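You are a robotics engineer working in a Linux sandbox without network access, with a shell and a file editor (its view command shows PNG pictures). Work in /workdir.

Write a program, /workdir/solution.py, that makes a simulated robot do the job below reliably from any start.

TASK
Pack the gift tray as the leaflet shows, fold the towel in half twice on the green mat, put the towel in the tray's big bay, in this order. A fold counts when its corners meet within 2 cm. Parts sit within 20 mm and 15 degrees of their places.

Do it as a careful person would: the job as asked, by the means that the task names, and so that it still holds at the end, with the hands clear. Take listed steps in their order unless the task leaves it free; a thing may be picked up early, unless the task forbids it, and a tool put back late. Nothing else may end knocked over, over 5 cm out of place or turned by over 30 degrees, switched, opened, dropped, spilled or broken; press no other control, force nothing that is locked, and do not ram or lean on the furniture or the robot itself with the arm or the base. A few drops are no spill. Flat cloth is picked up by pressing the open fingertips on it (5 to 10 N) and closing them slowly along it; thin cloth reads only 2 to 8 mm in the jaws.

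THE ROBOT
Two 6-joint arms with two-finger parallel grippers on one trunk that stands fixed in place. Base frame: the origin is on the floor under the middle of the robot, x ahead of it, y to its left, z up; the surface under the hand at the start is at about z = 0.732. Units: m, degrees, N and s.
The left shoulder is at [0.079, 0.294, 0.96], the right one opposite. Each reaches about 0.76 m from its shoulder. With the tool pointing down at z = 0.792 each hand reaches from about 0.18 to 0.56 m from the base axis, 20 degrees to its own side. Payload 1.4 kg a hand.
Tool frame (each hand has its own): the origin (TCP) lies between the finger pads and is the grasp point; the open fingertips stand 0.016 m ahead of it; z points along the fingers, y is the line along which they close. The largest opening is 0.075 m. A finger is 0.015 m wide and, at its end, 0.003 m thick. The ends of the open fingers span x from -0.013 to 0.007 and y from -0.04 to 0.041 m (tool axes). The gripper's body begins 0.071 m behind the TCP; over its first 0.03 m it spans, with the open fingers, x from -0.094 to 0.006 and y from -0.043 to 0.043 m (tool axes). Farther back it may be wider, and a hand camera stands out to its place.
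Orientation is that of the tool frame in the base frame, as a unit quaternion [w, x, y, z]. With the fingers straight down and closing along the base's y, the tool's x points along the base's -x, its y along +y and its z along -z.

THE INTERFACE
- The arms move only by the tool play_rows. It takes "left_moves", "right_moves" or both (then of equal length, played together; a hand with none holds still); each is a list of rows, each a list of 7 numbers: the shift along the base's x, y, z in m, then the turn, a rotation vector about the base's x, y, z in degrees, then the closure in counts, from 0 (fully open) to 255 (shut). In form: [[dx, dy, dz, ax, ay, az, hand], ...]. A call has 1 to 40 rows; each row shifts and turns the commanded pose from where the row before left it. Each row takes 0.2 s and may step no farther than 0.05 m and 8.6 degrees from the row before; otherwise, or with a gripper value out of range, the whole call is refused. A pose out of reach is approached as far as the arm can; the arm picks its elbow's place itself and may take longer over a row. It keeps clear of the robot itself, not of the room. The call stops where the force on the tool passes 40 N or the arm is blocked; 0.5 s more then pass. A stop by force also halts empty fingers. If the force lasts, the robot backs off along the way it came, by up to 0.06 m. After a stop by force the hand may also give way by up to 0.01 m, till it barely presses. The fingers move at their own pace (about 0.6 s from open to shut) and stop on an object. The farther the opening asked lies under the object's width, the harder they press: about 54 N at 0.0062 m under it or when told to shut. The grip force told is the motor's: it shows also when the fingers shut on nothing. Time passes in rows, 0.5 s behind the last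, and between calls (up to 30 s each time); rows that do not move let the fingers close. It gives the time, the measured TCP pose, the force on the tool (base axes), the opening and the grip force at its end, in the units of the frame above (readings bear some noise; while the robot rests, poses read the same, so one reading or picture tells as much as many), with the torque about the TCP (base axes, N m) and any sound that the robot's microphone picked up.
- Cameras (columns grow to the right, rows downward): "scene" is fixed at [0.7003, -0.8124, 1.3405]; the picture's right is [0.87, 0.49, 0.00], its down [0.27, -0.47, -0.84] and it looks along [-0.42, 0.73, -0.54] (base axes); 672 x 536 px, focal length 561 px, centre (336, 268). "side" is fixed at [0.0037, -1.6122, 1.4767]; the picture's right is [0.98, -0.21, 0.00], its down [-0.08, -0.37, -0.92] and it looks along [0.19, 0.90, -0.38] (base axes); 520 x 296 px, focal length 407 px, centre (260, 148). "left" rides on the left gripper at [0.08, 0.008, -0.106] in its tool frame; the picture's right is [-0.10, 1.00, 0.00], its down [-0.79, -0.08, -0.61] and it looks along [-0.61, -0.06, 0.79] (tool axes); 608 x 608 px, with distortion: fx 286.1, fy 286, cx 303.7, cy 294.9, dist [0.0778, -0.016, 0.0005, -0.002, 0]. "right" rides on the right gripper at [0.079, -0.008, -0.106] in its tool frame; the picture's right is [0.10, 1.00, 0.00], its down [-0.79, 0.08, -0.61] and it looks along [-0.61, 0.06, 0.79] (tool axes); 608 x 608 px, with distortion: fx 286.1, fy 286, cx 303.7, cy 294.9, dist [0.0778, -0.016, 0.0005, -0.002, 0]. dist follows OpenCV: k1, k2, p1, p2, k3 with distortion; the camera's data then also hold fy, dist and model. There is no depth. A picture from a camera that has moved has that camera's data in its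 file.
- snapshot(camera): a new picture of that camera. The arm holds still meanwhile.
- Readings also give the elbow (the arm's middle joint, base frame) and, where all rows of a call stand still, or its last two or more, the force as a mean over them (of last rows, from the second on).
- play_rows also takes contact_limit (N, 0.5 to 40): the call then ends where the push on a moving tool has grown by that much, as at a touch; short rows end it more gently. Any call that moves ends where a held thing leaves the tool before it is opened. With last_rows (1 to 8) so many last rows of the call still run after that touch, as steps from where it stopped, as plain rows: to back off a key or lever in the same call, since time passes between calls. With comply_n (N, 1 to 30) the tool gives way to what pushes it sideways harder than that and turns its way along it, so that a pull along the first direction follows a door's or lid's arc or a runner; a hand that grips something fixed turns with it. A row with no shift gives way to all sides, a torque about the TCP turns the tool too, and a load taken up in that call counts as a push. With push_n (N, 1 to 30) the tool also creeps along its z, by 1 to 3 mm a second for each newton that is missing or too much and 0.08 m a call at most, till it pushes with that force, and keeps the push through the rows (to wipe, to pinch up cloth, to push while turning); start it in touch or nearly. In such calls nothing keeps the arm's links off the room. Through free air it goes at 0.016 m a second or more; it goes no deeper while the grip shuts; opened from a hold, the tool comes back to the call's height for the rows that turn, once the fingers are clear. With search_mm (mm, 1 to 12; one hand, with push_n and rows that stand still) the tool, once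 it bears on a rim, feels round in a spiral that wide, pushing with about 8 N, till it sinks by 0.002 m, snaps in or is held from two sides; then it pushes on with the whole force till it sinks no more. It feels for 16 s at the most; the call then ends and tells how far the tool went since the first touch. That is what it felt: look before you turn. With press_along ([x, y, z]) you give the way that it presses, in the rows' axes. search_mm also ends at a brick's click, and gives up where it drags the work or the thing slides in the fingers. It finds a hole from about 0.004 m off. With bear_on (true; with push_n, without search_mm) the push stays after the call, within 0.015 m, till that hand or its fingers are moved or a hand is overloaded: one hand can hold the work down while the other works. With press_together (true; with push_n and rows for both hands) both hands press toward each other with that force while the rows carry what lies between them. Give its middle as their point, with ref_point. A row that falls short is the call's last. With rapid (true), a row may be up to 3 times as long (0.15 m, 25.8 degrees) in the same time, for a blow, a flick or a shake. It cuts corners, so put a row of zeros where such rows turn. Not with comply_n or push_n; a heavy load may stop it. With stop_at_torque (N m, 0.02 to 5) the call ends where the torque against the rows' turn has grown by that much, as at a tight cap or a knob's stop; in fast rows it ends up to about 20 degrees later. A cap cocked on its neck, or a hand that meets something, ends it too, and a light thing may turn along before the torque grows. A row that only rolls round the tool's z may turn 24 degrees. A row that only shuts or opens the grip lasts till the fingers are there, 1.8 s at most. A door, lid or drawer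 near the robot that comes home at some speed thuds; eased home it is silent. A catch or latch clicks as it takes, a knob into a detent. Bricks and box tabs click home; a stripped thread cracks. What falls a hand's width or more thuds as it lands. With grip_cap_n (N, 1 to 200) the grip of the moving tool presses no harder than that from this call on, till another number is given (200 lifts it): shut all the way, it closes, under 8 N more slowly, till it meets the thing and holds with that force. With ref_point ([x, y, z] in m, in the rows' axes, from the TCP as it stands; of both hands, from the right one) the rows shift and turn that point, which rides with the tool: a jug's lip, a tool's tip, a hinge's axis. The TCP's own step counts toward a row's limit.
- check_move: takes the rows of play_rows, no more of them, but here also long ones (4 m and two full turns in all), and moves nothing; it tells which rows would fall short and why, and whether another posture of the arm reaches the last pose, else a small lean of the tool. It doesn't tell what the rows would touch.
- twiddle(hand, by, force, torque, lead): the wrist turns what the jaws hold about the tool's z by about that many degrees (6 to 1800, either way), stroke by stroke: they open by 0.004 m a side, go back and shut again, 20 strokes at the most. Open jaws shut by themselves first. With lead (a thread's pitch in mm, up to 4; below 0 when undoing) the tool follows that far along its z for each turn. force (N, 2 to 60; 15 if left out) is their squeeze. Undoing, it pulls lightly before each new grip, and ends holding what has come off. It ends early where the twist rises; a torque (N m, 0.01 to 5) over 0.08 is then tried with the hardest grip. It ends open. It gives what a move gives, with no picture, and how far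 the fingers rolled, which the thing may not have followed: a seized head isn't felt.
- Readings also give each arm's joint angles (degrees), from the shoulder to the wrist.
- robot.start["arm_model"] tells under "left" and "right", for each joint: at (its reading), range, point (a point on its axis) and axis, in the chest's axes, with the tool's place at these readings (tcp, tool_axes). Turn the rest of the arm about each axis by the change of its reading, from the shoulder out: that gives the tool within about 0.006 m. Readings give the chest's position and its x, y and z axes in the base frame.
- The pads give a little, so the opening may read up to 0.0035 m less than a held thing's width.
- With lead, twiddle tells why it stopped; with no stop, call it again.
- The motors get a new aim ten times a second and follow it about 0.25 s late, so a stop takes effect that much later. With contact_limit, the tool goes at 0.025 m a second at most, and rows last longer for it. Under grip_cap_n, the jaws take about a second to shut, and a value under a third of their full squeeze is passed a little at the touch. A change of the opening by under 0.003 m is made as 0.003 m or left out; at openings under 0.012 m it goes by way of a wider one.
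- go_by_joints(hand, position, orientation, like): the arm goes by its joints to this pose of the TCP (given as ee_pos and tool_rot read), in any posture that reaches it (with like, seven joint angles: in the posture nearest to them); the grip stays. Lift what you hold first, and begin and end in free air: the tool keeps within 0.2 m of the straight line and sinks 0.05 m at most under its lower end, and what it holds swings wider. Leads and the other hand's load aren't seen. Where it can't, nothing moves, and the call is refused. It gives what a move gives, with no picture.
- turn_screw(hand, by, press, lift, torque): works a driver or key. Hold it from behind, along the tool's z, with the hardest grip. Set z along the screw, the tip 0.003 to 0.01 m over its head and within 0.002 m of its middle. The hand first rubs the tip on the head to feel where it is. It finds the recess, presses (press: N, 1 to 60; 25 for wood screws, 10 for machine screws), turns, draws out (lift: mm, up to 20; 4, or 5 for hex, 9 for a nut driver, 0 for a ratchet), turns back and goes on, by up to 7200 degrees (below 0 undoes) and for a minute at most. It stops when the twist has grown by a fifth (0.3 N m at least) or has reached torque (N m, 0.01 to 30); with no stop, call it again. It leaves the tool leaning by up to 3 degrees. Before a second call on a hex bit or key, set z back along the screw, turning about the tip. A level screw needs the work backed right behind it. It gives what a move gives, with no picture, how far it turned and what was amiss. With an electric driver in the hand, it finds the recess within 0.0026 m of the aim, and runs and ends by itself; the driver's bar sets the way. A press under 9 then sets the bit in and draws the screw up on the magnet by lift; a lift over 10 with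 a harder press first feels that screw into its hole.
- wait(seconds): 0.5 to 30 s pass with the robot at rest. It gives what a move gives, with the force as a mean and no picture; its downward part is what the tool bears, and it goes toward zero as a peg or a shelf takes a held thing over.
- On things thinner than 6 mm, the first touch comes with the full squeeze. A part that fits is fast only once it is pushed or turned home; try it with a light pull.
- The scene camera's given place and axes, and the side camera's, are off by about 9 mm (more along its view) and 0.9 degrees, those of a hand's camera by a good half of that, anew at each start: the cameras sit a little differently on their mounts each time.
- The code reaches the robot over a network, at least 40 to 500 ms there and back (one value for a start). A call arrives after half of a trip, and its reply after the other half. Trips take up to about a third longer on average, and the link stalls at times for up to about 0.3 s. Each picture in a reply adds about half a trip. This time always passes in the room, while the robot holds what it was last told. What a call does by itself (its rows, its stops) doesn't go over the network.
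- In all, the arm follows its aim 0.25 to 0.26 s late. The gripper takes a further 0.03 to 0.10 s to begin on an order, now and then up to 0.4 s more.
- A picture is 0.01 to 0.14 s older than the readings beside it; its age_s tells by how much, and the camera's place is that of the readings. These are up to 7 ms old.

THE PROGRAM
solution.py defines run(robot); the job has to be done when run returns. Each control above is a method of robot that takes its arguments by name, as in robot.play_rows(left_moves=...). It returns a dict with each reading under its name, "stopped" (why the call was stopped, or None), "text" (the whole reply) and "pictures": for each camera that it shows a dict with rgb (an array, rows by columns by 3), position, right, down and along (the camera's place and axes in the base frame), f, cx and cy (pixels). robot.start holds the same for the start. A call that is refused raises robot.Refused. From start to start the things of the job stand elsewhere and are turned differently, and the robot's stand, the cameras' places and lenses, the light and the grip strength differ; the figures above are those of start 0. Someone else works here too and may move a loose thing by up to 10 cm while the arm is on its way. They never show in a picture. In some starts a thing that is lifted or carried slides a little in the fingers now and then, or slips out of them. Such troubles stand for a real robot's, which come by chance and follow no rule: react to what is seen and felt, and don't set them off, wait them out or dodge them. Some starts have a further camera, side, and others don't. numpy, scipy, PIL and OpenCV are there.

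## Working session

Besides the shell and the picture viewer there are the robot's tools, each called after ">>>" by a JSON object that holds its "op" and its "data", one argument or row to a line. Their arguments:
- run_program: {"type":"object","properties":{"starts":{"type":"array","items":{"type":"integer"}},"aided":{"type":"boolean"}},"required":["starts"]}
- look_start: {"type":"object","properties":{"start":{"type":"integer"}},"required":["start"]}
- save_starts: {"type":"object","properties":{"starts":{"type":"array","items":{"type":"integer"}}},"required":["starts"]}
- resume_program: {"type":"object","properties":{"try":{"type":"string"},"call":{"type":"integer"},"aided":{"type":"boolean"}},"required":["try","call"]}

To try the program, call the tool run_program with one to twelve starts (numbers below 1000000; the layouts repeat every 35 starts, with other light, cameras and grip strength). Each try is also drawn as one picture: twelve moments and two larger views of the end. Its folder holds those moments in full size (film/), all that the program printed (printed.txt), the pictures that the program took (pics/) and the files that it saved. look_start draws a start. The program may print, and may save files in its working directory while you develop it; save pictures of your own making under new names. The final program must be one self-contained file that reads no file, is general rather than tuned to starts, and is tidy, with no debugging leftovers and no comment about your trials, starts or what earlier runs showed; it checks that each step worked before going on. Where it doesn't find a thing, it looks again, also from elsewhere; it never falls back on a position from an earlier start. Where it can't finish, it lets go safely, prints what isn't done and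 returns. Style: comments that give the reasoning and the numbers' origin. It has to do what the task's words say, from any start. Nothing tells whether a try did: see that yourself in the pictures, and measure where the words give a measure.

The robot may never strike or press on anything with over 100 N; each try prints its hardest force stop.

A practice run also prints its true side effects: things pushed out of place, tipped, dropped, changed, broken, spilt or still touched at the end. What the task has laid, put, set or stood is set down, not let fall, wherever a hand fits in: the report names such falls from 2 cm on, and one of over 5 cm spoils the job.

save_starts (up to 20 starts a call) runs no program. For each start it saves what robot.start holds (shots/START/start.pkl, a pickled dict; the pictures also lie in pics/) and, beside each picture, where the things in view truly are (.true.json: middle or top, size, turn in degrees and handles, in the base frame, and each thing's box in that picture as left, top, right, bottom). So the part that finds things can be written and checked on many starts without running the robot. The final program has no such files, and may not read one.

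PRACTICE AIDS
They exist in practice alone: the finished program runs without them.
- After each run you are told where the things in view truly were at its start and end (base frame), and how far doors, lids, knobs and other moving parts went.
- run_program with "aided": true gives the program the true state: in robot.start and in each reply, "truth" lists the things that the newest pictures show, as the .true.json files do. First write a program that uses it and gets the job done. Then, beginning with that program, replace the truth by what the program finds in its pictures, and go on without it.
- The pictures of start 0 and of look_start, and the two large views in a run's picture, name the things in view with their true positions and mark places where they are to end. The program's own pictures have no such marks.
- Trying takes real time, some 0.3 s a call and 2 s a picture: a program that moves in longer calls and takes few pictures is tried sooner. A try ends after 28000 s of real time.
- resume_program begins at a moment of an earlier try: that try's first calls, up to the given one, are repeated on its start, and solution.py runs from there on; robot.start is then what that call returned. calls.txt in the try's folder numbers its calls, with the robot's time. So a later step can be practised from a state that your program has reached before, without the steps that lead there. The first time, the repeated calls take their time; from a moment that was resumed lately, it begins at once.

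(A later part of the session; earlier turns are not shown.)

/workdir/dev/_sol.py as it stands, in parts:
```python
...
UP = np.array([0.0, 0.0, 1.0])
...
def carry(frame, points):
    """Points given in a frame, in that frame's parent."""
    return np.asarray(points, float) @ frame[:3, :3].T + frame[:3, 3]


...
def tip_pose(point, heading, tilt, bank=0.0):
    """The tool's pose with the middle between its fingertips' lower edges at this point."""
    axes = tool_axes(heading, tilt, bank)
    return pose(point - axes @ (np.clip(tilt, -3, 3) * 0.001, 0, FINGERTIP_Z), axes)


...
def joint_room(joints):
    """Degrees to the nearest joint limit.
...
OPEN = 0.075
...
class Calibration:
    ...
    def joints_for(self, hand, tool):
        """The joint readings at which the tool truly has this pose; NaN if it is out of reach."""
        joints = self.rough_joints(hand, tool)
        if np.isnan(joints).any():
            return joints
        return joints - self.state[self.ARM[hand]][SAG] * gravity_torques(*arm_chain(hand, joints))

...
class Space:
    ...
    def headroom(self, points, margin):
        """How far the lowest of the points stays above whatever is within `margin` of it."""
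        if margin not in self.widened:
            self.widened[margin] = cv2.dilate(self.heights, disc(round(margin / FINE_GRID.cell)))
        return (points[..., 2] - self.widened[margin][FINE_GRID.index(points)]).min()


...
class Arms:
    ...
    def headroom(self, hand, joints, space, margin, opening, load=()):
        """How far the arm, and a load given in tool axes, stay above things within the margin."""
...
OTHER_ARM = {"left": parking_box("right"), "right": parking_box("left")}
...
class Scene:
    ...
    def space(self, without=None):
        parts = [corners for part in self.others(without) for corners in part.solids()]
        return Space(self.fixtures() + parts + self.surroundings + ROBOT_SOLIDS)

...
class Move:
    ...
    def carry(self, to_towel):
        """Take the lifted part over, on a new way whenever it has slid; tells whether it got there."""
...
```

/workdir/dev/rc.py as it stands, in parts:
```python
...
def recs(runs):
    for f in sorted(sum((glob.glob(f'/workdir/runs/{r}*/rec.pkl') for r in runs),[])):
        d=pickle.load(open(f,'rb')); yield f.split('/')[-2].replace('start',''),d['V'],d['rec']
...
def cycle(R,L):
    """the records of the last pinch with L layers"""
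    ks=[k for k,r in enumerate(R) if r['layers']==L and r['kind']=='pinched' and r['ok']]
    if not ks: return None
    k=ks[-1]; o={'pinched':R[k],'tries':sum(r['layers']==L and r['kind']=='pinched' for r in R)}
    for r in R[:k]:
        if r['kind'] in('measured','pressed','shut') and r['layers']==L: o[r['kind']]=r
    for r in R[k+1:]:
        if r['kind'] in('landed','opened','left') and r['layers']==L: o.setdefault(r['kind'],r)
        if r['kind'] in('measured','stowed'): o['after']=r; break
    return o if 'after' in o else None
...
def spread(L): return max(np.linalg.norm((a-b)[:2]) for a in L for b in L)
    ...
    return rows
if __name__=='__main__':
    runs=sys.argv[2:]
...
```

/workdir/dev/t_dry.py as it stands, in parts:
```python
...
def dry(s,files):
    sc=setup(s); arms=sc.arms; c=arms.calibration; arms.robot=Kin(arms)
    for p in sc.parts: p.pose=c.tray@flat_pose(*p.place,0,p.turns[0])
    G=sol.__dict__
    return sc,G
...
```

```bash
cd /workdir/dev; cat > t_h5.py <<'E'
from t_dry import *
print(OTHER_ARM)
for s in (3,12):
    sc,_=dry(s,[]); arms=sc.arms; sp=sc.space(); p=carry(arms.calibration.mat,(-.065,-.04,.008))
    for tilt in range(-24,45,8):
        o=[]
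        for z in (0,.05):
            tool=tip_pose(p+z*UP,3.5,tilt,-12); j=arms.calibration.joints_for('right',tool); o+=[j.round(),round(joint_room(j)),'%.3f'%arms.headroom('right',j,sp,.01,OPEN)]
        print(s,tilt,*o)
E
python3 t_h5.py
```

```text
{'left': (array([ 0.0147, -0.5323,  0.9336]), array([ 0.4361, -0.246 ,  1.288 ])), 'right': (array([-0.0032,  0.2285,  0.9336]), array([0.4577, 0.3915, 1.2873]))}
3 -24 [53. nan nan nan 80. 45.] -180 nan [53. nan nan nan 80. 45.] -180 nan
3 -16 [55. nan nan nan 85. 49.] -180 nan [55. nan nan nan 85. 49.] -180 nan
3 -8 [57. nan nan nan 90. 53.] -180 nan [57. nan nan nan 90. 53.] -180 nan
3 0 [59. 73. 41. 76. 96. 56.] 11 -1.000 [59. 70. 35. 85. 96. 56.] 3 -1.000
3 8 [ 61.  66.  54.  66. 102.  59.] 22 -1.000 [ 61.  62.  49.  74. 102.  59.] 14 -1.000
3 16 [ 64.  61.  63.  58. 109.  62.] 30 -1.000 [ 64.  57.  60.  66. 109.  62.] 22 -1.000
3 24 [ 67.  57.  71.  52. 116.  66.] 36 -1.000 [ 66.  52.  68.  59. 116.  66.] 29 -1.000
3 32 [ 69.  55.  77.  46. 123.  69.] 42 -1.000 [ 69.  50.  74.  54. 123.  69.] 34 -1.000
3 40 [ 72.  54.  82.  41. 131.  72.] 46 -1.000 [ 72.  48.  80.  49. 131.  72.] 39 -1.000
12 -24 [49. nan nan nan 81. 41.] -180 nan [49. nan nan nan 81. 41.] -180 nan
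12 -16 [51. nan nan nan 86. 45.] -180 nan [51. nan nan nan 86. 45.] -180 nan
12 -8 [53. nan nan nan 91. 48.] -180 nan [53. nan nan nan 91. 48.] -180 nan
12 0 [54. nan nan nan 97. 52.] -180 nan [54. nan nan nan 97. 51.] -180 nan
12 8 [ 56.  77.  32.  76. 103.  54.] 2 -0.005 [ 56.  77.  20.  87. 103.  54.] -9 -1.000
12 16 [ 59.  67.  51.  63. 109.  57.] 21 -0.005 [ 59.  64.  46.  71. 109.  57.] 16 -1.000
12 24 [ 61.  62.  62.  53. 116.  60.] 32 -0.005 [ 61.  58.  58.  61. 116.  60.] 27 -1.000
12 32 [ 64.  58.  70.  45. 123.  62.] 41 -0.057 [ 64.  53.  68.  53. 123.  62.] 35 -1.000
12 40 [ 66.  56.  77.  38. 130.  64.] 47 -0.086 [ 66.  51.  75.  46. 130.  64.] 42 -1.000/workdir/dev/_sol.py:386: RuntimeWarning: invalid value encountered in cast
  cells = np.round((np.asarray(points)[..., :2] - self.low) / self.cell).astype(int)
```

>>> {"op": "run_program", "data": {
  "starts": [105,106,107,110,112,116,123,124,126,131],
  "aided": true
}}

```text
start 105: the program ran to its end; ended at 473 s after 229 calls; force stops 0; side effects: none; picture: runs/037_start105/film.png
truly, at the start (base frame, m): blue left-foot slide middle [0.274, 0.331, 0.761], turned 97.0 degrees; blue right-foot slide middle [0.293, 0.206, 0.761], turned -92.0 degrees; soap bar middle [0.548, 0.342, 0.743], turned 80.0 degrees; nail brush middle [0.415, 0.308, 0.743], turned -90.0 degrees; bubble bath middle [0.653, 0.123, 0.766], turned -3.0 degrees; towel middle [0.345, -0.064, 0.735], its own corners [[0.22, -0.267, 0.735], [0.482, -0.251, 0.736], [0.464, 0.131, 0.735], [0.202, 0.115, 0.735]], 100% lying open; green mat top [0.345, -0.065, 0.732], turned -90.0 degrees; tray's big bay top [0.345, -0.4, 0.735], turned -90.0 degrees; leaflet middle [0.66, -0.153, 0.863], turned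 -82.0 degrees; gift tray middle [0.345, -0.49, 0.748], turned -90.0 degrees
truly, at the end (base frame, m): blue left-foot slide middle [0.274, 0.331, 0.761], turned 97.0 degrees; blue right-foot slide middle [0.346, 0.215, 0.761], turned -95.0 degrees; soap bar middle [0.548, 0.342, 0.743], turned 80.0 degrees; nail brush middle [0.415, 0.308, 0.743], turned -90.0 degrees; towel middle [0.344, -0.397, 0.748], its own corners [[0.433, -0.463, 0.738], [0.439, -0.455, 0.744], [0.448, -0.431, 0.753], [0.428, -0.455, 0.752]], 26% lying open; green mat top [0.345, -0.065, 0.732], turned -90.0 degrees; tray's big bay top [0.345, -0.4, 0.735], turned -90.0 degrees; gift tray middle [0.345, -0.49, 0.748], turned -90.0 degrees; small grey right-foot slide middle [0.405, -0.767, 0.761], turned 93.0 degrees

start 106: the program ran to its end; ended at 340 s after 169 calls; force stops 0; side effects: none; picture: runs/037_start106/film.png
truly, at the start (base frame, m): blue left-foot slide middle [0.313, 0.315, 0.761], turned -104.0 degrees; blue right-foot slide middle [0.316, 0.193, 0.761], turned -96.0 degrees; soap bar middle [0.708, 0.071, 0.743], turned -62.0 degrees; nail brush middle [0.464, 0.221, 0.743], turned 149.0 degrees; bubble bath middle [0.557, 0.224, 0.766], turned -27.0 degrees; towel middle [0.395, -0.064, 0.735], its own corners [[0.27, -0.267, 0.735], [0.532, -0.251, 0.736], [0.514, 0.131, 0.735], [0.252, 0.115, 0.735]], 100% lying open; green mat top [0.395, -0.065, 0.732], turned -90.0 degrees; tray's big bay top [0.395, -0.4, 0.735], turned -90.0 degrees; gift tray middle [0.395, -0.49, 0.748], turned -90.0 degrees; leaflet middle [0.718, -0.291, 0.863], turned -101.0 degrees
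truly, at the end (base frame, m): blue left-foot slide middle [0.313, 0.315, 0.761], turned -104.0 degrees; blue right-foot slide middle [0.316, 0.193, 0.761], turned -96.0 degrees; soap bar middle [0.708, 0.071, 0.743], turned -62.0 degrees; nail brush middle [0.464, 0.221, 0.743], turned 149.0 degrees; bubble bath middle [0.557, 0.224, 0.766], turned -27.0 degrees; towel middle [0.39, -0.39, 0.748], its own corners [[0.48, -0.449, 0.738], [0.481, -0.454, 0.746], [0.501, -0.422, 0.738], [0.482, -0.443, 0.754]], 27% lying open; green mat top [0.395, -0.065, 0.732], turned -90.0 degrees; tray's big bay top [0.395, -0.4, 0.735], turned -90.0 degrees; gift tray middle [0.395, -0.49, 0.748], turned -90.0 degrees; small grey right-foot slide middle [0.455, -0.767, 0.761], turned 93.0 degrees

start 107: the program ran to its end; ended at 402 s after 178 calls; force stops 0; side effects: none; picture: runs/037_start107/film.png
truly, at the start (base frame, m): blue left-foot slide middle [0.411, 0.398, 0.761], turned -91.0 degrees; blue right-foot slide middle [0.313, 0.289, 0.761], turned 97.0 degrees; soap bar middle [0.608, 0.268, 0.743], turned -153.0 degrees; nail brush middle [0.447, 0.243, 0.743], turned -88.0 degrees; bubble bath middle [0.596, 0.179, 0.766], turned -93.0 degrees; towel middle [0.395, -0.014, 0.735], its own corners [[0.27, -0.217, 0.735], [0.532, -0.201, 0.736], [0.514, 0.181, 0.735], [0.252, 0.165, 0.735]], 100% lying open; green mat top [0.395, -0.015, 0.732], turned -90.0 degrees; tray's big bay top [0.395, -0.35, 0.735], turned -90.0 degrees
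truly, at the end (base frame, m): blue left-foot slide middle [0.411, 0.398, 0.761], turned -91.0 degrees; blue right-foot slide middle [0.313, 0.289, 0.761], turned 97.0 degrees; soap bar middle [0.608, 0.268, 0.743], turned -153.0 degrees; nail brush middle [0.447, 0.243, 0.743], turned -88.0 degrees; bubble bath middle [0.596, 0.179, 0.766], turned -93.0 degrees; towel middle [0.393, -0.351, 0.748], its own corners [[0.464, -0.426, 0.738], [0.473, -0.417, 0.743], [0.5, -0.398, 0.738], [0.483, -0.414, 0.752]], 27% lying open; green mat top [0.395, -0.015, 0.732], turned -90.0 degrees; tray's big bay top [0.395, -0.35, 0.735], turned -90.0 degrees; gift tray middle [0.395, -0.44, 0.748], turned -90.0 degrees; small grey right-foot slide middle [0.455, -0.717, 0.761], turned 93.0 degrees; leaflet middle [0.675, -0.299, 0.863], turned -91.0 degrees

start 110: the program ran to its end; ended at 429 s after 194 calls; force stops 0; side effects: none; picture: runs/037_start110/film.png
truly, at the start (base frame, m): blue left-foot slide middle [0.434, 0.485, 0.761], turned 65.0 degrees; blue right-foot slide middle [0.355, 0.348, 0.761], turned -92.0 degrees; soap bar middle [0.64, 0.414, 0.743], turned 170.0 degrees; nail brush middle [0.671, 0.498, 0.743], turned 59.0 degrees; bubble bath middle [0.566, 0.337, 0.766], turned -60.0 degrees; towel middle [0.445, 0.086, 0.735], its own corners [[0.32, -0.117, 0.735], [0.582, -0.101, 0.736], [0.564, 0.281, 0.735], [0.302, 0.265, 0.735]], 100% lying open; green mat top [0.445, 0.085, 0.732], turned -90.0 degrees; tray's big bay top [0.445, -0.25, 0.735], turned -90.0 degrees; gift tray middle [0.445, -0.34, 0.748], turned -90.0 degrees
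truly, at the end (base frame, m): blue left-foot slide middle [0.434, 0.485, 0.761], turned 65.0 degrees; blue right-foot slide middle [0.355, 0.348, 0.761], turned -92.0 degrees; soap bar middle [0.64, 0.414, 0.743], turned 170.0 degrees; nail brush middle [0.671, 0.498, 0.743], turned 59.0 degrees; bubble bath middle [0.566, 0.337, 0.766], turned -60.0 degrees; towel middle [0.441, -0.25, 0.749], its own corners [[0.533, -0.322, 0.738], [0.521, -0.315, 0.745], [0.539, -0.295, 0.747], [0.529, -0.31, 0.758]], 27% lying open; green mat top [0.445, 0.085, 0.732], turned -90.0 degrees; tray's big bay top [0.445, -0.25, 0.735], turned -90.0 degrees; gift tray middle [0.445, -0.34, 0.748], turned -90.0 degrees; small grey right-foot slide middle [0.505, -0.617, 0.761], turned 93.0 degrees; yellow tie head middle [0.389, -0.751, 0.737], turned -101.0 degrees

start 112: the program ran to its end; ended at 424 s after 175 calls; force stops 0; side effects: none; picture: runs/037_start112/film.png
truly, at the start (base frame, m): blue left-foot slide middle [0.39, 0.355, 0.761], turned 88.0 degrees; blue right-foot slide middle [0.368, 0.239, 0.761], turned -93.0 degrees; soap bar middle [0.673, 0.227, 0.743], turned 135.0 degrees; nail brush middle [0.394, 0.442, 0.743], turned 90.0 degrees; bubble bath middle [0.683, 0.145, 0.766], turned 75.0 degrees; towel middle [0.445, -0.014, 0.735], its own corners [[0.32, -0.217, 0.735], [0.582, -0.2, 0.736], [0.564, 0.181, 0.735], [0.302, 0.165, 0.735]], 100% lying open; green mat top [0.445, -0.015, 0.732], turned -90.0 degrees; tray's big bay top [0.445, -0.35, 0.735], turned -90.0 degrees; gift tray middle [0.445, -0.44, 0.748], turned -90.0 degrees
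truly, at the end (base frame, m): blue left-foot slide middle [0.39, 0.355, 0.761], turned 88.0 degrees; blue right-foot slide middle [0.368, 0.239, 0.761], turned -93.0 degrees; soap bar middle [0.673, 0.227, 0.743], turned 135.0 degrees; nail brush middle [0.394, 0.442, 0.743], turned 90.0 degrees; bubble bath middle [0.683, 0.145, 0.766], turned 75.0 degrees; towel middle [0.448, -0.353, 0.749], its own corners [[0.516, -0.433, 0.738], [0.531, -0.416, 0.74], [0.539, -0.402, 0.743], [0.539, -0.415, 0.747]], 27% lying open; green mat top [0.445, -0.015, 0.732], turned -90.0 degrees; tray's big bay top [0.445, -0.35, 0.735], turned -90.0 degrees; gift tray middle [0.445, -0.44, 0.748], turned -90.0 degrees; small grey right-foot slide middle [0.505, -0.717, 0.761], turned 93.0 degrees

start 116: the program ran to its end; ended at 408 s after 199 calls; force stops 0; side effects: none; picture: runs/037_start116/film.png
truly, at the start (base frame, m): blue left-foot slide middle [0.257, 0.421, 0.761], turned 81.0 degrees; blue right-foot slide middle [0.264, 0.292, 0.761], turned -89.0 degrees; soap bar middle [0.614, 0.186, 0.743], turned -132.0 degrees; nail brush middle [0.473, 0.488, 0.743], turned 85.0 degrees; bubble bath middle [0.472, 0.283, 0.766], turned 113.0 degrees; towel middle [0.345, 0.036, 0.735], its own corners [[0.22, -0.167, 0.735], [0.482, -0.151, 0.736], [0.464, 0.231, 0.735], [0.202, 0.215, 0.735]], 100% lying open; green mat top [0.345, 0.035, 0.732], turned -90.0 degrees; tray's big bay top [0.345, -0.3, 0.735], turned -90.0 degrees; leaflet middle [0.634, -0.143, 0.863], turned -97.0 degrees; gift tray middle [0.345, -0.39, 0.748], turned -90.0 degrees
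truly, at the end (base frame, m): blue left-foot slide middle [0.257, 0.421, 0.761], turned 81.0 degrees; blue right-foot slide middle [0.264, 0.292, 0.761], turned -89.0 degrees; soap bar middle [0.614, 0.186, 0.743], turned -132.0 degrees; nail brush middle [0.473, 0.488, 0.743], turned 85.0 degrees; bubble bath middle [0.472, 0.283, 0.766], turned 113.0 degrees; towel middle [0.284, -0.039, 0.745], its own corners [[0.225, -0.135, 0.735], [0.218, -0.137, 0.742], [0.222, -0.137, 0.747], [0.228, -0.111, 0.757]], 26% lying open; green mat top [0.345, 0.035, 0.732], turned -90.0 degrees; tray's big bay top [0.345, -0.3, 0.735], turned -90.0 degrees; gift tray middle [0.345, -0.39, 0.748], turned -90.0 degrees; small grey right-foot slide middle [0.405, -0.667, 0.761], turned 93.0 degrees

start 123: the program ran to its end; ended at 422 s after 181 calls; force stops 0; side effects: none; picture: runs/037_start123/film.png
truly, at the start (base frame, m): blue left-foot slide middle [0.394, 0.346, 0.761], turned 86.0 degrees; blue right-foot slide middle [0.356, 0.216, 0.761], turned -96.0 degrees; soap bar middle [0.546, 0.339, 0.743], turned -1.0 degrees; nail brush middle [0.614, 0.243, 0.743], turned -143.0 degrees; bubble bath middle [0.521, 0.237, 0.766], turned -169.0 degrees; towel middle [0.445, -0.064, 0.735], its own corners [[0.32, -0.267, 0.735], [0.582, -0.251, 0.736], [0.564, 0.131, 0.735], [0.302, 0.115, 0.735]], 100% lying open; green mat top [0.445, -0.065, 0.732], turned -90.0 degrees; tray's big bay top [0.445, -0.4, 0.735], turned -90.0 degrees
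truly, at the end (base frame, m): blue left-foot slide middle [0.394, 0.346, 0.761], turned 86.0 degrees; blue right-foot slide middle [0.356, 0.216, 0.761], turned -96.0 degrees; soap bar middle [0.546, 0.339, 0.743], turned -1.0 degrees; nail brush middle [0.614, 0.243, 0.743], turned -143.0 degrees; bubble bath middle [0.521, 0.237, 0.766], turned -169.0 degrees; towel middle [0.44, -0.403, 0.747], its own corners [[0.511, -0.478, 0.738], [0.529, -0.469, 0.741], [0.545, -0.452, 0.738], [0.527, -0.471, 0.749]], 27% lying open; green mat top [0.445, -0.065, 0.732], turned -90.0 degrees; tray's big bay top [0.445, -0.4, 0.735], turned -90.0 degrees; gift tray middle [0.445, -0.49, 0.748], turned -90.0 degrees

start 124: the program ran to its end; ended at 459 s after 188 calls; force stops 0; side effects: none; picture: runs/037_start124/film.png
truly, at the start (base frame, m): blue left-foot slide middle [0.429, 0.401, 0.761], turned 87.0 degrees; blue right-foot slide middle [0.43, 0.294, 0.761], turned -91.0 degrees; soap bar middle [0.607, 0.363, 0.743], turned -97.0 degrees; nail brush middle [0.734, 0.46, 0.743], turned 3.0 degrees; bubble bath middle [0.485, 0.495, 0.766], turned 53.0 degrees; towel middle [0.495, 0.036, 0.735], its own corners [[0.37, -0.167, 0.735], [0.632, -0.151, 0.736], [0.614, 0.231, 0.735], [0.352, 0.215, 0.735]], 100% lying open; green mat top [0.495, 0.035, 0.732], turned -90.0 degrees; tray's big bay top [0.495, -0.3, 0.735], turned -90.0 degrees
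truly, at the end (base frame, m): blue left-foot slide middle [0.429, 0.401, 0.761], turned 87.0 degrees; blue right-foot slide middle [0.43, 0.294, 0.761], turned -91.0 degrees; soap bar middle [0.607, 0.363, 0.743], turned -97.0 degrees; nail brush middle [0.734, 0.46, 0.743], turned 3.0 degrees; bubble bath middle [0.485, 0.495, 0.766], turned 53.0 degrees; towel middle [0.491, -0.307, 0.747], its own corners [[0.567, -0.386, 0.738], [0.57, -0.386, 0.75], [0.593, -0.358, 0.744], [0.566, -0.376, 0.756]], 28% lying open; green mat top [0.495, 0.035, 0.732], turned -90.0 degrees; tray's big bay top [0.495, -0.3, 0.735], turned -90.0 degrees; gift tray middle [0.495, -0.39, 0.748], turned -90.0 degrees; small grey right-foot slide middle [0.555, -0.667, 0.761], turned 93.0 degrees

start 126: the program ran to its end; ended at 511 s after 185 calls; force stops 0; side effects: none; picture: runs/037_start126/film.png
truly, at the start (base frame, m): blue left-foot slide middle [0.415, 0.349, 0.761], turned 88.0 degrees; blue right-foot slide middle [0.435, 0.25, 0.761], turned -92.0 degrees; soap bar middle [0.756, 0.206, 0.743], turned -59.0 degrees; nail brush middle [0.648, 0.307, 0.743], turned 73.0 degrees; bubble bath middle [0.357, 0.434, 0.766], turned 175.0 degrees; towel middle [0.495, -0.014, 0.735], its own corners [[0.37, -0.217, 0.735], [0.632, -0.201, 0.736], [0.614, 0.181, 0.735], [0.352, 0.165, 0.735]], 100% lying open; green mat top [0.495, -0.015, 0.732], turned -90.0 degrees; tray's big bay top [0.495, -0.35, 0.735], turned -90.0 degrees
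truly, at the end (base frame, m): blue left-foot slide middle [0.415, 0.349, 0.761], turned 88.0 degrees; blue right-foot slide middle [0.435, 0.25, 0.761], turned -92.0 degrees; soap bar middle [0.756, 0.206, 0.743], turned -59.0 degrees; nail brush middle [0.648, 0.307, 0.743], turned 73.0 degrees; bubble bath middle [0.357, 0.434, 0.766], turned 175.0 degrees; towel middle [0.489, -0.351, 0.748], its own corners [[0.575, -0.423, 0.738], [0.566, -0.426, 0.745], [0.59, -0.393, 0.741], [0.577, -0.416, 0.753]], 28% lying open; green mat top [0.495, -0.015, 0.732], turned -90.0 degrees; tray's big bay top [0.495, -0.35, 0.735], turned -90.0 degrees; gift tray middle [0.495, -0.44, 0.748], turned -90.0 degrees

start 131: the program ran to its end; ended at 417 s after 184 calls; force stops 0; side effects: none; picture: runs/037_start131/film.png
truly, at the start (base frame, m): blue left-foot slide middle [0.374, 0.448, 0.761], turned 78.0 degrees; blue right-foot slide middle [0.404, 0.299, 0.761], turned -95.0 degrees; soap bar middle [0.538, 0.484, 0.743], turned -7.0 degrees; nail brush middle [0.574, 0.318, 0.743], turned 55.0 degrees; bubble bath middle [0.708, 0.247, 0.766], turned -88.0 degrees; towel middle [0.445, 0.036, 0.735], its own corners [[0.32, -0.167, 0.735], [0.582, -0.151, 0.736], [0.564, 0.231, 0.735], [0.302, 0.215, 0.735]], 100% lying open; green mat top [0.445, 0.035, 0.732], turned -90.0 degrees; tray's big bay top [0.445, -0.3, 0.735], turned -90.0 degrees
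truly, at the end (base frame, m): blue left-foot slide middle [0.374, 0.448, 0.761], turned 78.0 degrees; blue right-foot slide middle [0.404, 0.299, 0.761], turned -95.0 degrees; soap bar middle [0.538, 0.484, 0.743], turned -7.0 degrees; nail brush middle [0.574, 0.318, 0.743], turned 55.0 degrees; bubble bath middle [0.708, 0.247, 0.766], turned -88.0 degrees; towel middle [0.433, -0.305, 0.749], its own corners [[0.519, -0.372, 0.738], [0.508, -0.375, 0.746], [0.534, -0.359, 0.739], [0.516, -0.376, 0.755]], 27% lying open; green mat top [0.445, 0.035, 0.732], turned -90.0 degrees; tray's big bay top [0.445, -0.3, 0.735], turned -90.0 degrees; gift tray middle [0.445, -0.39, 0.748], turned -90.0 degrees; small grey right-foot slide middle [0.505, -0.667, 0.761], turned 93.0 degrees
```

```bash
cd /workdir/dev; cat > rc4.py <<'E'
from rc import *
f=lambda v:str(np.round(v).astype(int).tolist()).replace(' ','')
def uv(r,final):
    t=r['truth']*1e3
    return t if final else np.c_[-t[:,1],t[:,0],t[:,2]]
def cycles(runs):
    for n,V,R in recs(runs):
        ks=[k for k,r in enumerate(R) if r['kind']=='cycle']
        for k,k2 in zip(ks,ks[1:]+[len(R)]):
            c={r['kind']:r for r in R[k:k2]}; c['after']=c.get('stowed') or c.get('measured'); yield n,c
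if __name__=='__main__':
  rows=[]
  for n,c in cycles(sys.argv[1:]):
    p=c['cycle']['p']; final=c['cycle']['final']; a=uv(c['cycle'],False); ps=' '.join('%s=%s'%(k[:3],v) for k,v in p.items() if k not in('inset','drag','flat','lean'))
    if 'landed' not in c or not c['after'] or not c['pinched']['ok']: print(n,ps,'FAILED',c.get('pinched',{}).get('w'),c.get('shut',{}).get('w')); continue
    b=uv(c['after'],final); l=uv(c['landed'],final); q=uv(c['pinched'],False)
    rel=lambda x:(x[1:]-x[0])[:,:2]
    print(n,'T' if final else 'm',ps,'w%.0f'%(c['landed']['w']['right']*1e3),'before',f(rel(a)),'d pinched',f(rel(q)-rel(a)),'landed',f(rel(l)-rel(a)),'end',f(rel(b)-rel(a)),'S %.0f>%.0f'%(spread(a),spread(b)))
E
python3 rc4.py 037; python3 rc.py 12 037 | cut -c1-250; cat ../runs/037_start116/printed.txt
```

```text
037_105 m ope=0.074 pin=True z=0.016 w12 before [[3,-3],[3,-4],[-11,0]] d pinched [[0,0],[0,0],[0,-1]] landed [[-1,6],[4,17],[1,4]] end [[-1,6],[4,16],[1,3]] S 15>19
037_105 m ope=0.074 pin=True z=0.026 w13 before [[2,3],[7,12],[-10,3]] d pinched [[-1,0],[-2,0],[-4,0]] landed [[1,3],[2,9],[0,3]] end [[1,3],[2,9],[0,3]] S 19>24
037_105 ope=0.05 pin=True z=0.016 FAILED {'right': 0.075} {'right': 0.0094}
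037_105 T ope=0.06 pin=True z=0.016 w12 before [[1,6],[4,20],[-15,4]] d pinched [[0,0],[-1,0],[-3,0]] landed [[4,2],[11,13],[8,5]] end [[5,2],[11,12],[10,4]] S 25>35
037_106 ope=0.05 pin=True z=0.016 FAILED {'right': 0.0751} {'right': 0.0084}
037_106 ope=0.05 pin=True z=0.026 FAILED {'right': 0.0748} {'right': 0.0213}
037_106 T ope=0.05 pin=True z=0.016 w10 before [[3,-4],[10,2],[-8,0]] d pinched [[0,-1],[-1,0],[-1,0]] landed [[-3,-1],[10,25],[9,6]] end [[-2,-1],[11,25],[10,6]] S 18>38
037_107 m ope=0.06 pin=False z=0.016 w12 before [[1,0],[11,1],[3,4]] d pinched [[1,0],[1,0],[-2,-3]] landed [[11,10],[18,15],[10,-1]] end [[11,9],[19,15],[11,-1]] S 11>34
037_107 m ope=0.074 pin=True z=0.026 w12 before [[12,9],[30,16],[14,3]] d pinched [[0,2],[-3,1],[-8,-1]] landed [[-14,-2],[-10,10],[-11,8]] end [[-14,-2],[-10,9],[-11,8]] S 34>32
037_107 T ope=0.06 pin=False z=0.016 w12 before [[-2,7],[20,25],[3,11]] d pinched [[-1,0],[-3,1],[-5,-1]] landed [[11,1],[15,2],[15,0]] end [[11,2],[16,3],[16,1]] S 32>46
037_110 m ope=0.074 pin=True z=0.016 w11 before [[3,1],[12,5],[3,11]] d pinched [[-1,1],[-2,2],[-8,-2]] landed [[9,7],[12,16],[3,0]] end [[9,7],[13,15],[4,-1]] S 13>32
037_110 m ope=0.06 pin=True z=0.016 w10 before [[12,8],[25,20],[7,10]] d pinched [[-1,0],[-3,-2],[-5,-2]] landed [[-15,4],[-14,4],[-18,2]] end [[-15,4],[-14,4],[-17,1]] S 32>26
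037_110 T ope=0.074 pin=True z=0.026 w12 before [[-3,12],[11,24],[-10,11]] d pinched [[-8,0],[-8,-1],[-8,-3]] landed [[-10,-4],[-6,4],[5,1]] end [[-9,-5],[-5,3],[6,1]] S 26>28
037_112 m ope=0.06 pin=False z=0.026 w11 before [[4,-3],[-1,-1],[-4,-2]] d pinched [[-1,0],[0,0],[-6,-4]] landed [[7,11],[10,16],[4,6]] end [[7,11],[11,16],[4,6]] S 8>18
037_112 ope=0.05 pin=True z=0.026 FAILED {'right': 0.0746} {'right': 0.0132}
037_112 T ope=0.06 pin=True z=0.016 w10 before [[10,9],[2,14],[-12,3]] d pinched [[0,0],[0,0],[0,0]] landed [[5,8],[20,17],[34,16]] end [[5,8],[21,17],[35,15]] S 23>39
037_116 ope=0.05 pin=True z=0.026 FAILED {'right': 0.0748} {'right': 0.0092}
037_116 ope=0.05 pin=True z=0.016 FAILED {'right': 0.0748} {'right': 0.0135}
037_116 ope=0.05 pin=True z=0.016 FAILED {'right': 0.0751} {'right': 0.0092}
037_116 ope=0.05 pin=True z=0.016 FAILED {'right': 0.0748} {'right': 0.0095}
037_116 ope=0.05 pin=True z=0.026 FAILED {'right': 0.0748} {'right': 0.014}
037_123 m ope=0.06 pin=False z=0.016 w12 before [[2,-4],[12,3],[-1,0]] d pinched [[0,0],[-1,1],[-4,-3]] landed [[7,8],[14,16],[6,1]] end [[7,8],[14,16],[6,1]] S 13>32
037_123 m ope=0.05 pin=True z=0.026 w10 before [[9,4],[26,19],[5,1]] d pinched [[0,0],[-2,0],[-2,0]] landed [[5,-4],[0,-14],[2,-18]] end [[5,-4],[0,-14],[2,-18]] S 32>29
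037_123 T ope=0.06 pin=True z=0.026 w11 before [[14,0],[26,5],[7,-17]] d pinched [[0,0],[0,1],[-1,1]] landed [[3,8],[7,21],[8,24]] end [[4,9],[8,21],[9,24]] S 29>43
037_124 m ope=0.074 pin=True z=0.026 w12 before [[1,-3],[8,4],[-1,2]] d pinched [[0,1],[0,1],[-5,-1]] landed [[1,2],[12,18],[3,4]] end [[1,2],[12,18],[3,4]] S 10>30
037_124 m ope=0.06 pin=False z=0.016 w11 before [[2,-1],[20,22],[2,6]] d pinched [[-3,1],[-4,0],[-6,-1]] landed [[14,7],[16,11],[15,11]] end [[13,7],[15,9],[15,10]] S 30>47
037_124 T ope=0.074 pin=True z=0.026 w11 before [[15,6],[35,31],[17,16]] d pinched [[-1,0],[-2,1],[-5,0]] landed [[-12,-6],[-8,-3],[-18,-6]] end [[-12,-6],[-9,-3],[-18,-6]] S 47>38
037_126 m ope=0.074 pin=True z=0.016 w12 before [[1,-4],[11,4],[-1,0]] d pinched [[-1,0],[-1,-1],[-4,-3]] landed [[-2,0],[4,12],[-3,-5]] end [[-2,0],[5,12],[-3,-5]] S 13>29
037_126 m ope=0.06 pin=True z=0.016 w12 before [[-1,-4],[16,16],[-4,-5]] d pinched [[0,0],[-1,1],[-2,0]] landed [[-5,-1],[-1,-2],[2,-3]] end [[-5,-1],[0,-2],[3,-3]] S 29>29
037_126 T ope=0.06 pin=False z=0.016 w11 before [[-6,-5],[16,14],[-1,-8]] d pinched [[0,1],[-1,1],[-6,1]] landed [[-4,1],[-2,16],[2,14]] end [[-3,2],[-1,16],[3,15]] S 29>41
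037_131 m ope=0.06 pin=False z=0.016 w10 before [[3,-4],[13,1],[8,-1]] d pinched [[-2,-1],[-2,-2],[-9,-4]] landed [[8,5],[27,14],[24,3]] end [[8,4],[26,13],[21,2]] S 13>41
037_131 m ope=0.06 pin=False z=0.016 w11 before [[11,0],[39,14],[29,1]] d pinched [[-1,0],[-3,0],[-10,-1]] landed [[-16,-1],[-21,5],[-27,4]] end [[-16,-1],[-21,5],[-26,4]] S 41>30
037_131 T ope=0.05 pin=True z=0.026 w10 before [[-5,-1],[18,19],[3,5]] d pinched [[-1,0],[-2,0],[-8,-2]] landed [[-6,-2],[-4,-5],[-6,-9]] end [[-6,-2],[-3,-6],[-6,-9]] S 30>31
037_124 r o 32 tries 1 stop 0 tilt 45 bite 18 pz 4 Fz 5 cx 3 w 2.4 G 53 inj 12 seen -1 slide 13 slide2 -1 slide3 1 land 0 z 11 flap 0 res -1 resy 0 cz 15
037_110 r o 32 tries 1 stop 0 tilt 37 bite 19 pz 4 Fz 6 cx 1 w 2.3 G 49 inj 13 seen -3 slide 12 slide2 -2 slide3 1 land 3 z 12 flap 1 res 1 resy -3 cz 10
037_126 r o 32 tries 1 stop 1 tilt 45 bite 17 pz 4 Fz 5 cx -0 w 2.3 G 50 inj 11 seen -2 slide 16 slide2 -1 slide3 -1 land -1 z 11 flap 3 res -3 resy -1 cz 9
037_112 r o 32 tries 1 stop 1 tilt 32 bite 21 pz 2 Fz 6 cx 0 w 2.2 G 52 inj 12 seen -2 slide 8 slide2 -3 slide3 0 land 1 z 10 flap 4 res -3 resy -5 cz 12
037_131 r o 32 tries 1 stop 1 tilt 33 bite 23 pz 2 Fz 4 cx -1 w 2.4 G 56 inj 12 seen -2 slide 6 slide2 -1 slide3 0 land 1 z 11 flap 5 res -4 resy -4 cz 11
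037_107 r o 32 tries 1 stop 0 tilt 28 bite 22 pz 3 Fz 6 cx -1 w 2.5 G 54 inj 16 seen -1 slide 9 slide2 -2 slide3 -0 land 5 z 12 flap 5 res 0 resy -1 cz 11
037_106 r o 32 tries 1 stop 1 tilt 8 bite 21 pz -1 Fz 6 cx 4 w 2.7 G 54 inj 10 seen -2 slide 8 slide2 -2 slide3 1 land 1 z 11 flap 5 res -5 resy -6 cz 10
037_116 r o 32 tries 1 stop 0 tilt 8 bite 21 pz 1 Fz 5 cx 2 w 2.7 G 50 inj 9 seen -2 slide 6 slide2 -3 slide3 5 land 2 z 11 flap 5 res -8 resy -4 cz 16
037_123 r o 32 tries 1 stop 0 tilt 32 bite 20 pz 2 Fz 5 cx -2 w 2.5 G 50 inj 13 seen -2 slide 8 slide2 -2 slide3 -1 land 1 z 11 flap 6 res -4 resy -4 cz 11
037_105 r o 32 tries 2 stop 1 tilt 8 bite 24 pz 1 Fz 5 cx -1 w 2.4 G 54 inj 19 seen -2 slide 6 slide2 -4 slide3 1 land 6 z 10 flap 9 res -4 resy -3 cz 11
  N 10 o 32.0±0.2(-0.5) tries 1.1±0.3(0.7) stop 0.5±0.5(0.4) tilt 27.5±13.8(-0.7) bite 20.6±1.9(0.8) pz 2.1±1.5(-0.7) Fz 5.2±0.9(-0.3) cx 0.5±1.8(-0.6) w 2.4±0.2(0.3) G 52.2±2.1(0.3) inj 12.6±2.9(0.4) seen -2.0±0.4(-0.3) slide 9.2±3.2(-0.7) slide2 -2
037_123 l o 32 tries 1 stop 0 tilt 40 bite 21 pz 4 Fz 4 cx -1 w 2.2 G 43 inj 10 seen -1 slide 6 slide2 -1 slide3 3 land 13 z 13 flap 4 res 6 resy -5 cz 10
037_112 l o 32 tries 1 stop 1 tilt 24 bite 18 pz 3 Fz 3 cx -1 w 2.2 G 52 inj 8 seen -1 slide 10 slide2 -0 slide3 0 land 12 z 12 flap 7 res 5 resy -12 cz 10
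037_105 l o 32 tries 2 stop 1 tilt 8 bite 22 pz 0 Fz 5 cx -1 w 3.6 G 54 inj 24 seen -1 slide -1 slide2 1 slide3 8 land 17 z 11 flap 8 res 1 resy -6 cz 9
037_107 l o 32 tries 1 stop 0 tilt 8 bite 22 pz -0 Fz 5 cx 2 w 2.3 G 54 inj 9 seen -1 slide 7 slide2 0 slide3 -0 land 9 z 11 flap 10 res -1 resy -10 cz 10
037_131 l o 32 tries 1 stop 1 tilt 24 bite 21 pz 1 Fz 4 cx 0 w 2.1 G 54 inj 9 seen -1 slide 9 slide2 -1 slide3 0 land 12 z 12 flap 10 res 2 resy -8 cz 11
037_124 l o 32 tries 1 stop 0 tilt 41 bite 16 pz 5 Fz 3 cx -0 w 2.0 G 60 inj 11 seen -2 slide 15 slide2 0 slide3 -0 land 11 z 12 flap 11 res 0 resy -8 cz 9
037_126 l o 32 tries 1 stop 1 tilt 44 bite 17 pz 4 Fz 5 cx -0 w 2.3 G 50 inj 16 seen -1 slide 23 slide2 -0 slide3 2 land 16 z 13 flap 11 res 3 resy -10 cz 12
037_106 l o 32 tries 1 stop 1 tilt 12 bite 21 pz 2 Fz 6 cx 1 w 2.4 G 54 inj 8 seen -1 slide 7 slide2 0 slide3 0 land 8 z 11 flap 12 res -4 resy -9 cz 12
037_116 l o 32 tries 1 stop 0 tilt 8 bite 20 pz -1 Fz 4 cx 2 w 2.4 G 50 inj 7 seen -2 slide 8 slide2 0 slide3 0 land 5 z 13 flap 17 res -12 resy -8 cz 17
037_110 l o 32 tries 1 stop 0 tilt 20 bite 21 pz 2 Fz 4 cx -1 w 2.3 G 50 inj 10 seen -1 slide 7 slide2 0 slide3 0 land 14 z 13 flap 21 res -7 resy -8 cz 10
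  N 10 o 32.0±0.1(-0.2) tries 1.1±0.3(-0.2) stop 0.5±0.5(-0.3) tilt 22.9±13.7(-0.3) bite 19.9±2.1(-0.0) pz 1.9±1.9(-0.3) Fz 4.3±0.7(0.1) cx -0.1±1.1(0.3) w 2.4±0.4(-0.1) G 52.2±4.2(0.1) inj 11.2±5.0(-0.2) seen -1.2±0.4(-0.3) slide 9.1±6.0(0.1) slide2
037_105 {'d': 0.9} tries 1 tilt -4 ltilt -4 lbank -36 bite 37 cy -17 w 6.0 slide 3 slide2 -15 slide3 4 land 33 z 18 flap3 18 flap2 32 f1y -6 y1 -3 y2 -3 y3 11 dx2 -5 dx3 0 x1 -3 x2 -4 x3 0 z3 20 S 15
037_106 {'d': 0.9} tries 1 tilt 8 ltilt 8 lbank -35 bite 36 cy -16 w 6.7 slide 3 slide2 -7 slide3 1 land 29 z 18 flap3 28 flap2 40 f1y -9 y1 -5 y2 -12 y3 0 dx2 5 dx3 4 x1 -5 x2 0 x3 3 z3 20 S 12
037_107 {'d': 1.4} tries 1 tilt 8 ltilt 8 lbank -20 bite 36 cy -16 w 6.5 slide 5 slide2 -5 slide3 -1 land 26 z 16 flap3 30 flap2 38 f1y -10 y1 -1 y2 -11 y3 -3 dx2 3 dx3 5 x1 0 x2 1 x3 4 z3 22 S 11
037_110 {'d': 1.4} tries 1 tilt 8 ltilt 8 lbank 0 bite 35 cy -15 w 7.0 slide 5 slide2 0 slide3 0 land 25 z 14 flap3 28 flap2 37 f1y -8 y1 -3 y2 -12 y3 -3 dx2 6 dx3 5 x1 1 x2 5 x3 11 z3 27 S 13
037_112 {'d': 0.9} tries 1 tilt 8 ltilt 8 lbank -20 bite 37 cy -20 w 6.4 slide 6 slide2 -10 slide3 2 land 29 z 15 flap3 23 flap2 26 f1y -12 y1 -4 y2 1 y3 4 dx2 0 dx3 4 x1 -3 x2 -1 x3 -2 z3 23 S 8
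037_116 {'d': 0.9} tries 1 tilt -16 ltilt 4 lbank -5 bite 36 cy -17 w 7.3 slide 2 slide2 -4 slide3 0 land 28 z 12 flap3 25 flap2 33 f1y -8 y1 -5 y2 -5 y3 3 dx2 -1 dx3 3 x1 -9 x2 -8 x3 8 z3 26 S 19
037_123 {'d': 0.9} tries 1 tilt 8 ltilt 8 lbank -30 bite 36 cy -17 w 6.8 slide 2 slide2 -8 slide3 9 land 29 z 19 flap3 19 flap2 32 f1y -5 y1 -2 y2 -12 y3 1 dx2 -3 dx3 0 x1 -4 x2 3 x3 0 z3 23 S 13
037_124 {'d': 0.9} tries 1 tilt 8 ltilt 16 lbank -9 bite 36 cy -15 w 6.5 slide 2 slide2 -4 slide3 -1 land 27 z 16 flap3 27 flap2 36 f1y -8 y1 -1 y2 -8 y3 1 dx2 5 dx3 3 x1 -3 x2 4 x3 2 z3 24 S 10
037_126 {'d': 1.4} tries 1 tilt 8 ltilt 16 lbank -19 bite 35 cy -13 w 6.5 slide 1 slide2 -3 slide3 1 land 27 z 18 flap3 25 flap2 37 f1y -10 y1 -1 y2 -11 y3 1 dx2 6 dx3 5 x1 -4 x2 4 x3 0 z3 23 S 13
037_131 {'d': 1.4} tries 1 tilt 8 ltilt 12 lbank -5 bite 36 cy -15 w 6.3 slide 4 slide2 -1 slide3 0 land 19 z 14 flap3 27 flap2 32 f1y -8 y1 -3 y2 -13 y3 -8 dx2 1 dx3 1 x1 -4 x2 1 x3 -1 z3 22 S 13
  N 10 tilt 4.5±7.6(0.3) ltilt 8.7±5.5(0.6) lbank -18.0±12.5(0.6) bite 36.1±0.7(-0.4) cy -15.9±1.7(0.5) w 6.6±0.3(0.3) slide 3.3±1.6(0.3) slide2 -5.7±4.2(0.8) slide3 1.5±2.9(-0.8) land 27.2±3.3(-0.7) z 16.2±2.1(-0.5) flap3 25.0±3.7(1.0) flap2 34.3±3.
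```

```bash
cd /workdir; ls; wc -l src/*.py; ls dev | head -100
```

```text
data
dev
mont.py
pics
runs
shots
solution.py
src
src_020
src_024
src_031
src_034
start0
tools_list.py
   216 src/a_geom.py
   413 src/b_calib.py
   147 src/c_parts.py
    76 src/d_space.py
   232 src/e_arms.py
   115 src/f_survey.py
   220 src/g_sight.py
   256 src/h_scene.py
   219 src/i_plan.py
   220 src/j_pack.py
   377 src/k_towel.py
    44 src/l_job.py
  2535 total
_sol.py
aid.py
allplan.sh
build.py
cal0.pkl
cal3.pkl
cal6.pkl
carve.py
chk_survey.py
ckpos.py
doe.py
ds.py
e1.py
e10.py
e11.py
e12.py
e13.py
e14.py
e15.py
e16.py
e17.py
e18.py
e2.py
e3.py
e4.py
e5.py
e6.py
e7.py
e8.py
e9.py
ev.py
fitm.py
geo.py
geo2.py
kin.py
kin_.py
ld.py
lg.py
lib0.py
mk_tw.py
mkdata.py
mot.py
ov.py
p.py
pnp.py
rc.py
rc4.py
res.py
sh.py
sh2.py
sm.py
spy.py
stereo.py
sub.py
t_a.py
t_c31.py
t_cal.py
t_cal2.py
t_cn.py
t_col.py
t_col2.py
t_dry.py
t_dry2.py
t_dry3.py
t_ev.py
t_f1.py
t_f2.py
t_f3.py
t_find.py
t_fit.py
t_g.py
t_h.py
t_h1.py
t_h2.py
t_h3.py
t_h4.py
t_h5.py
t_held.py
t_k1.py
t_k2.py
t_k3.py
t_k4.py
t_k5.py
t_k6.py
t_k7.py
t_k8.py
t_l1.py
t_l2.py
t_lr.py
t_mv.py
t_n1.py
t_n2.py
t_n3.py
t_pk.py
t_plan.py
t_rest.py
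t_rest2.py
t_s1.py
t_show.py
t_show2.py
```

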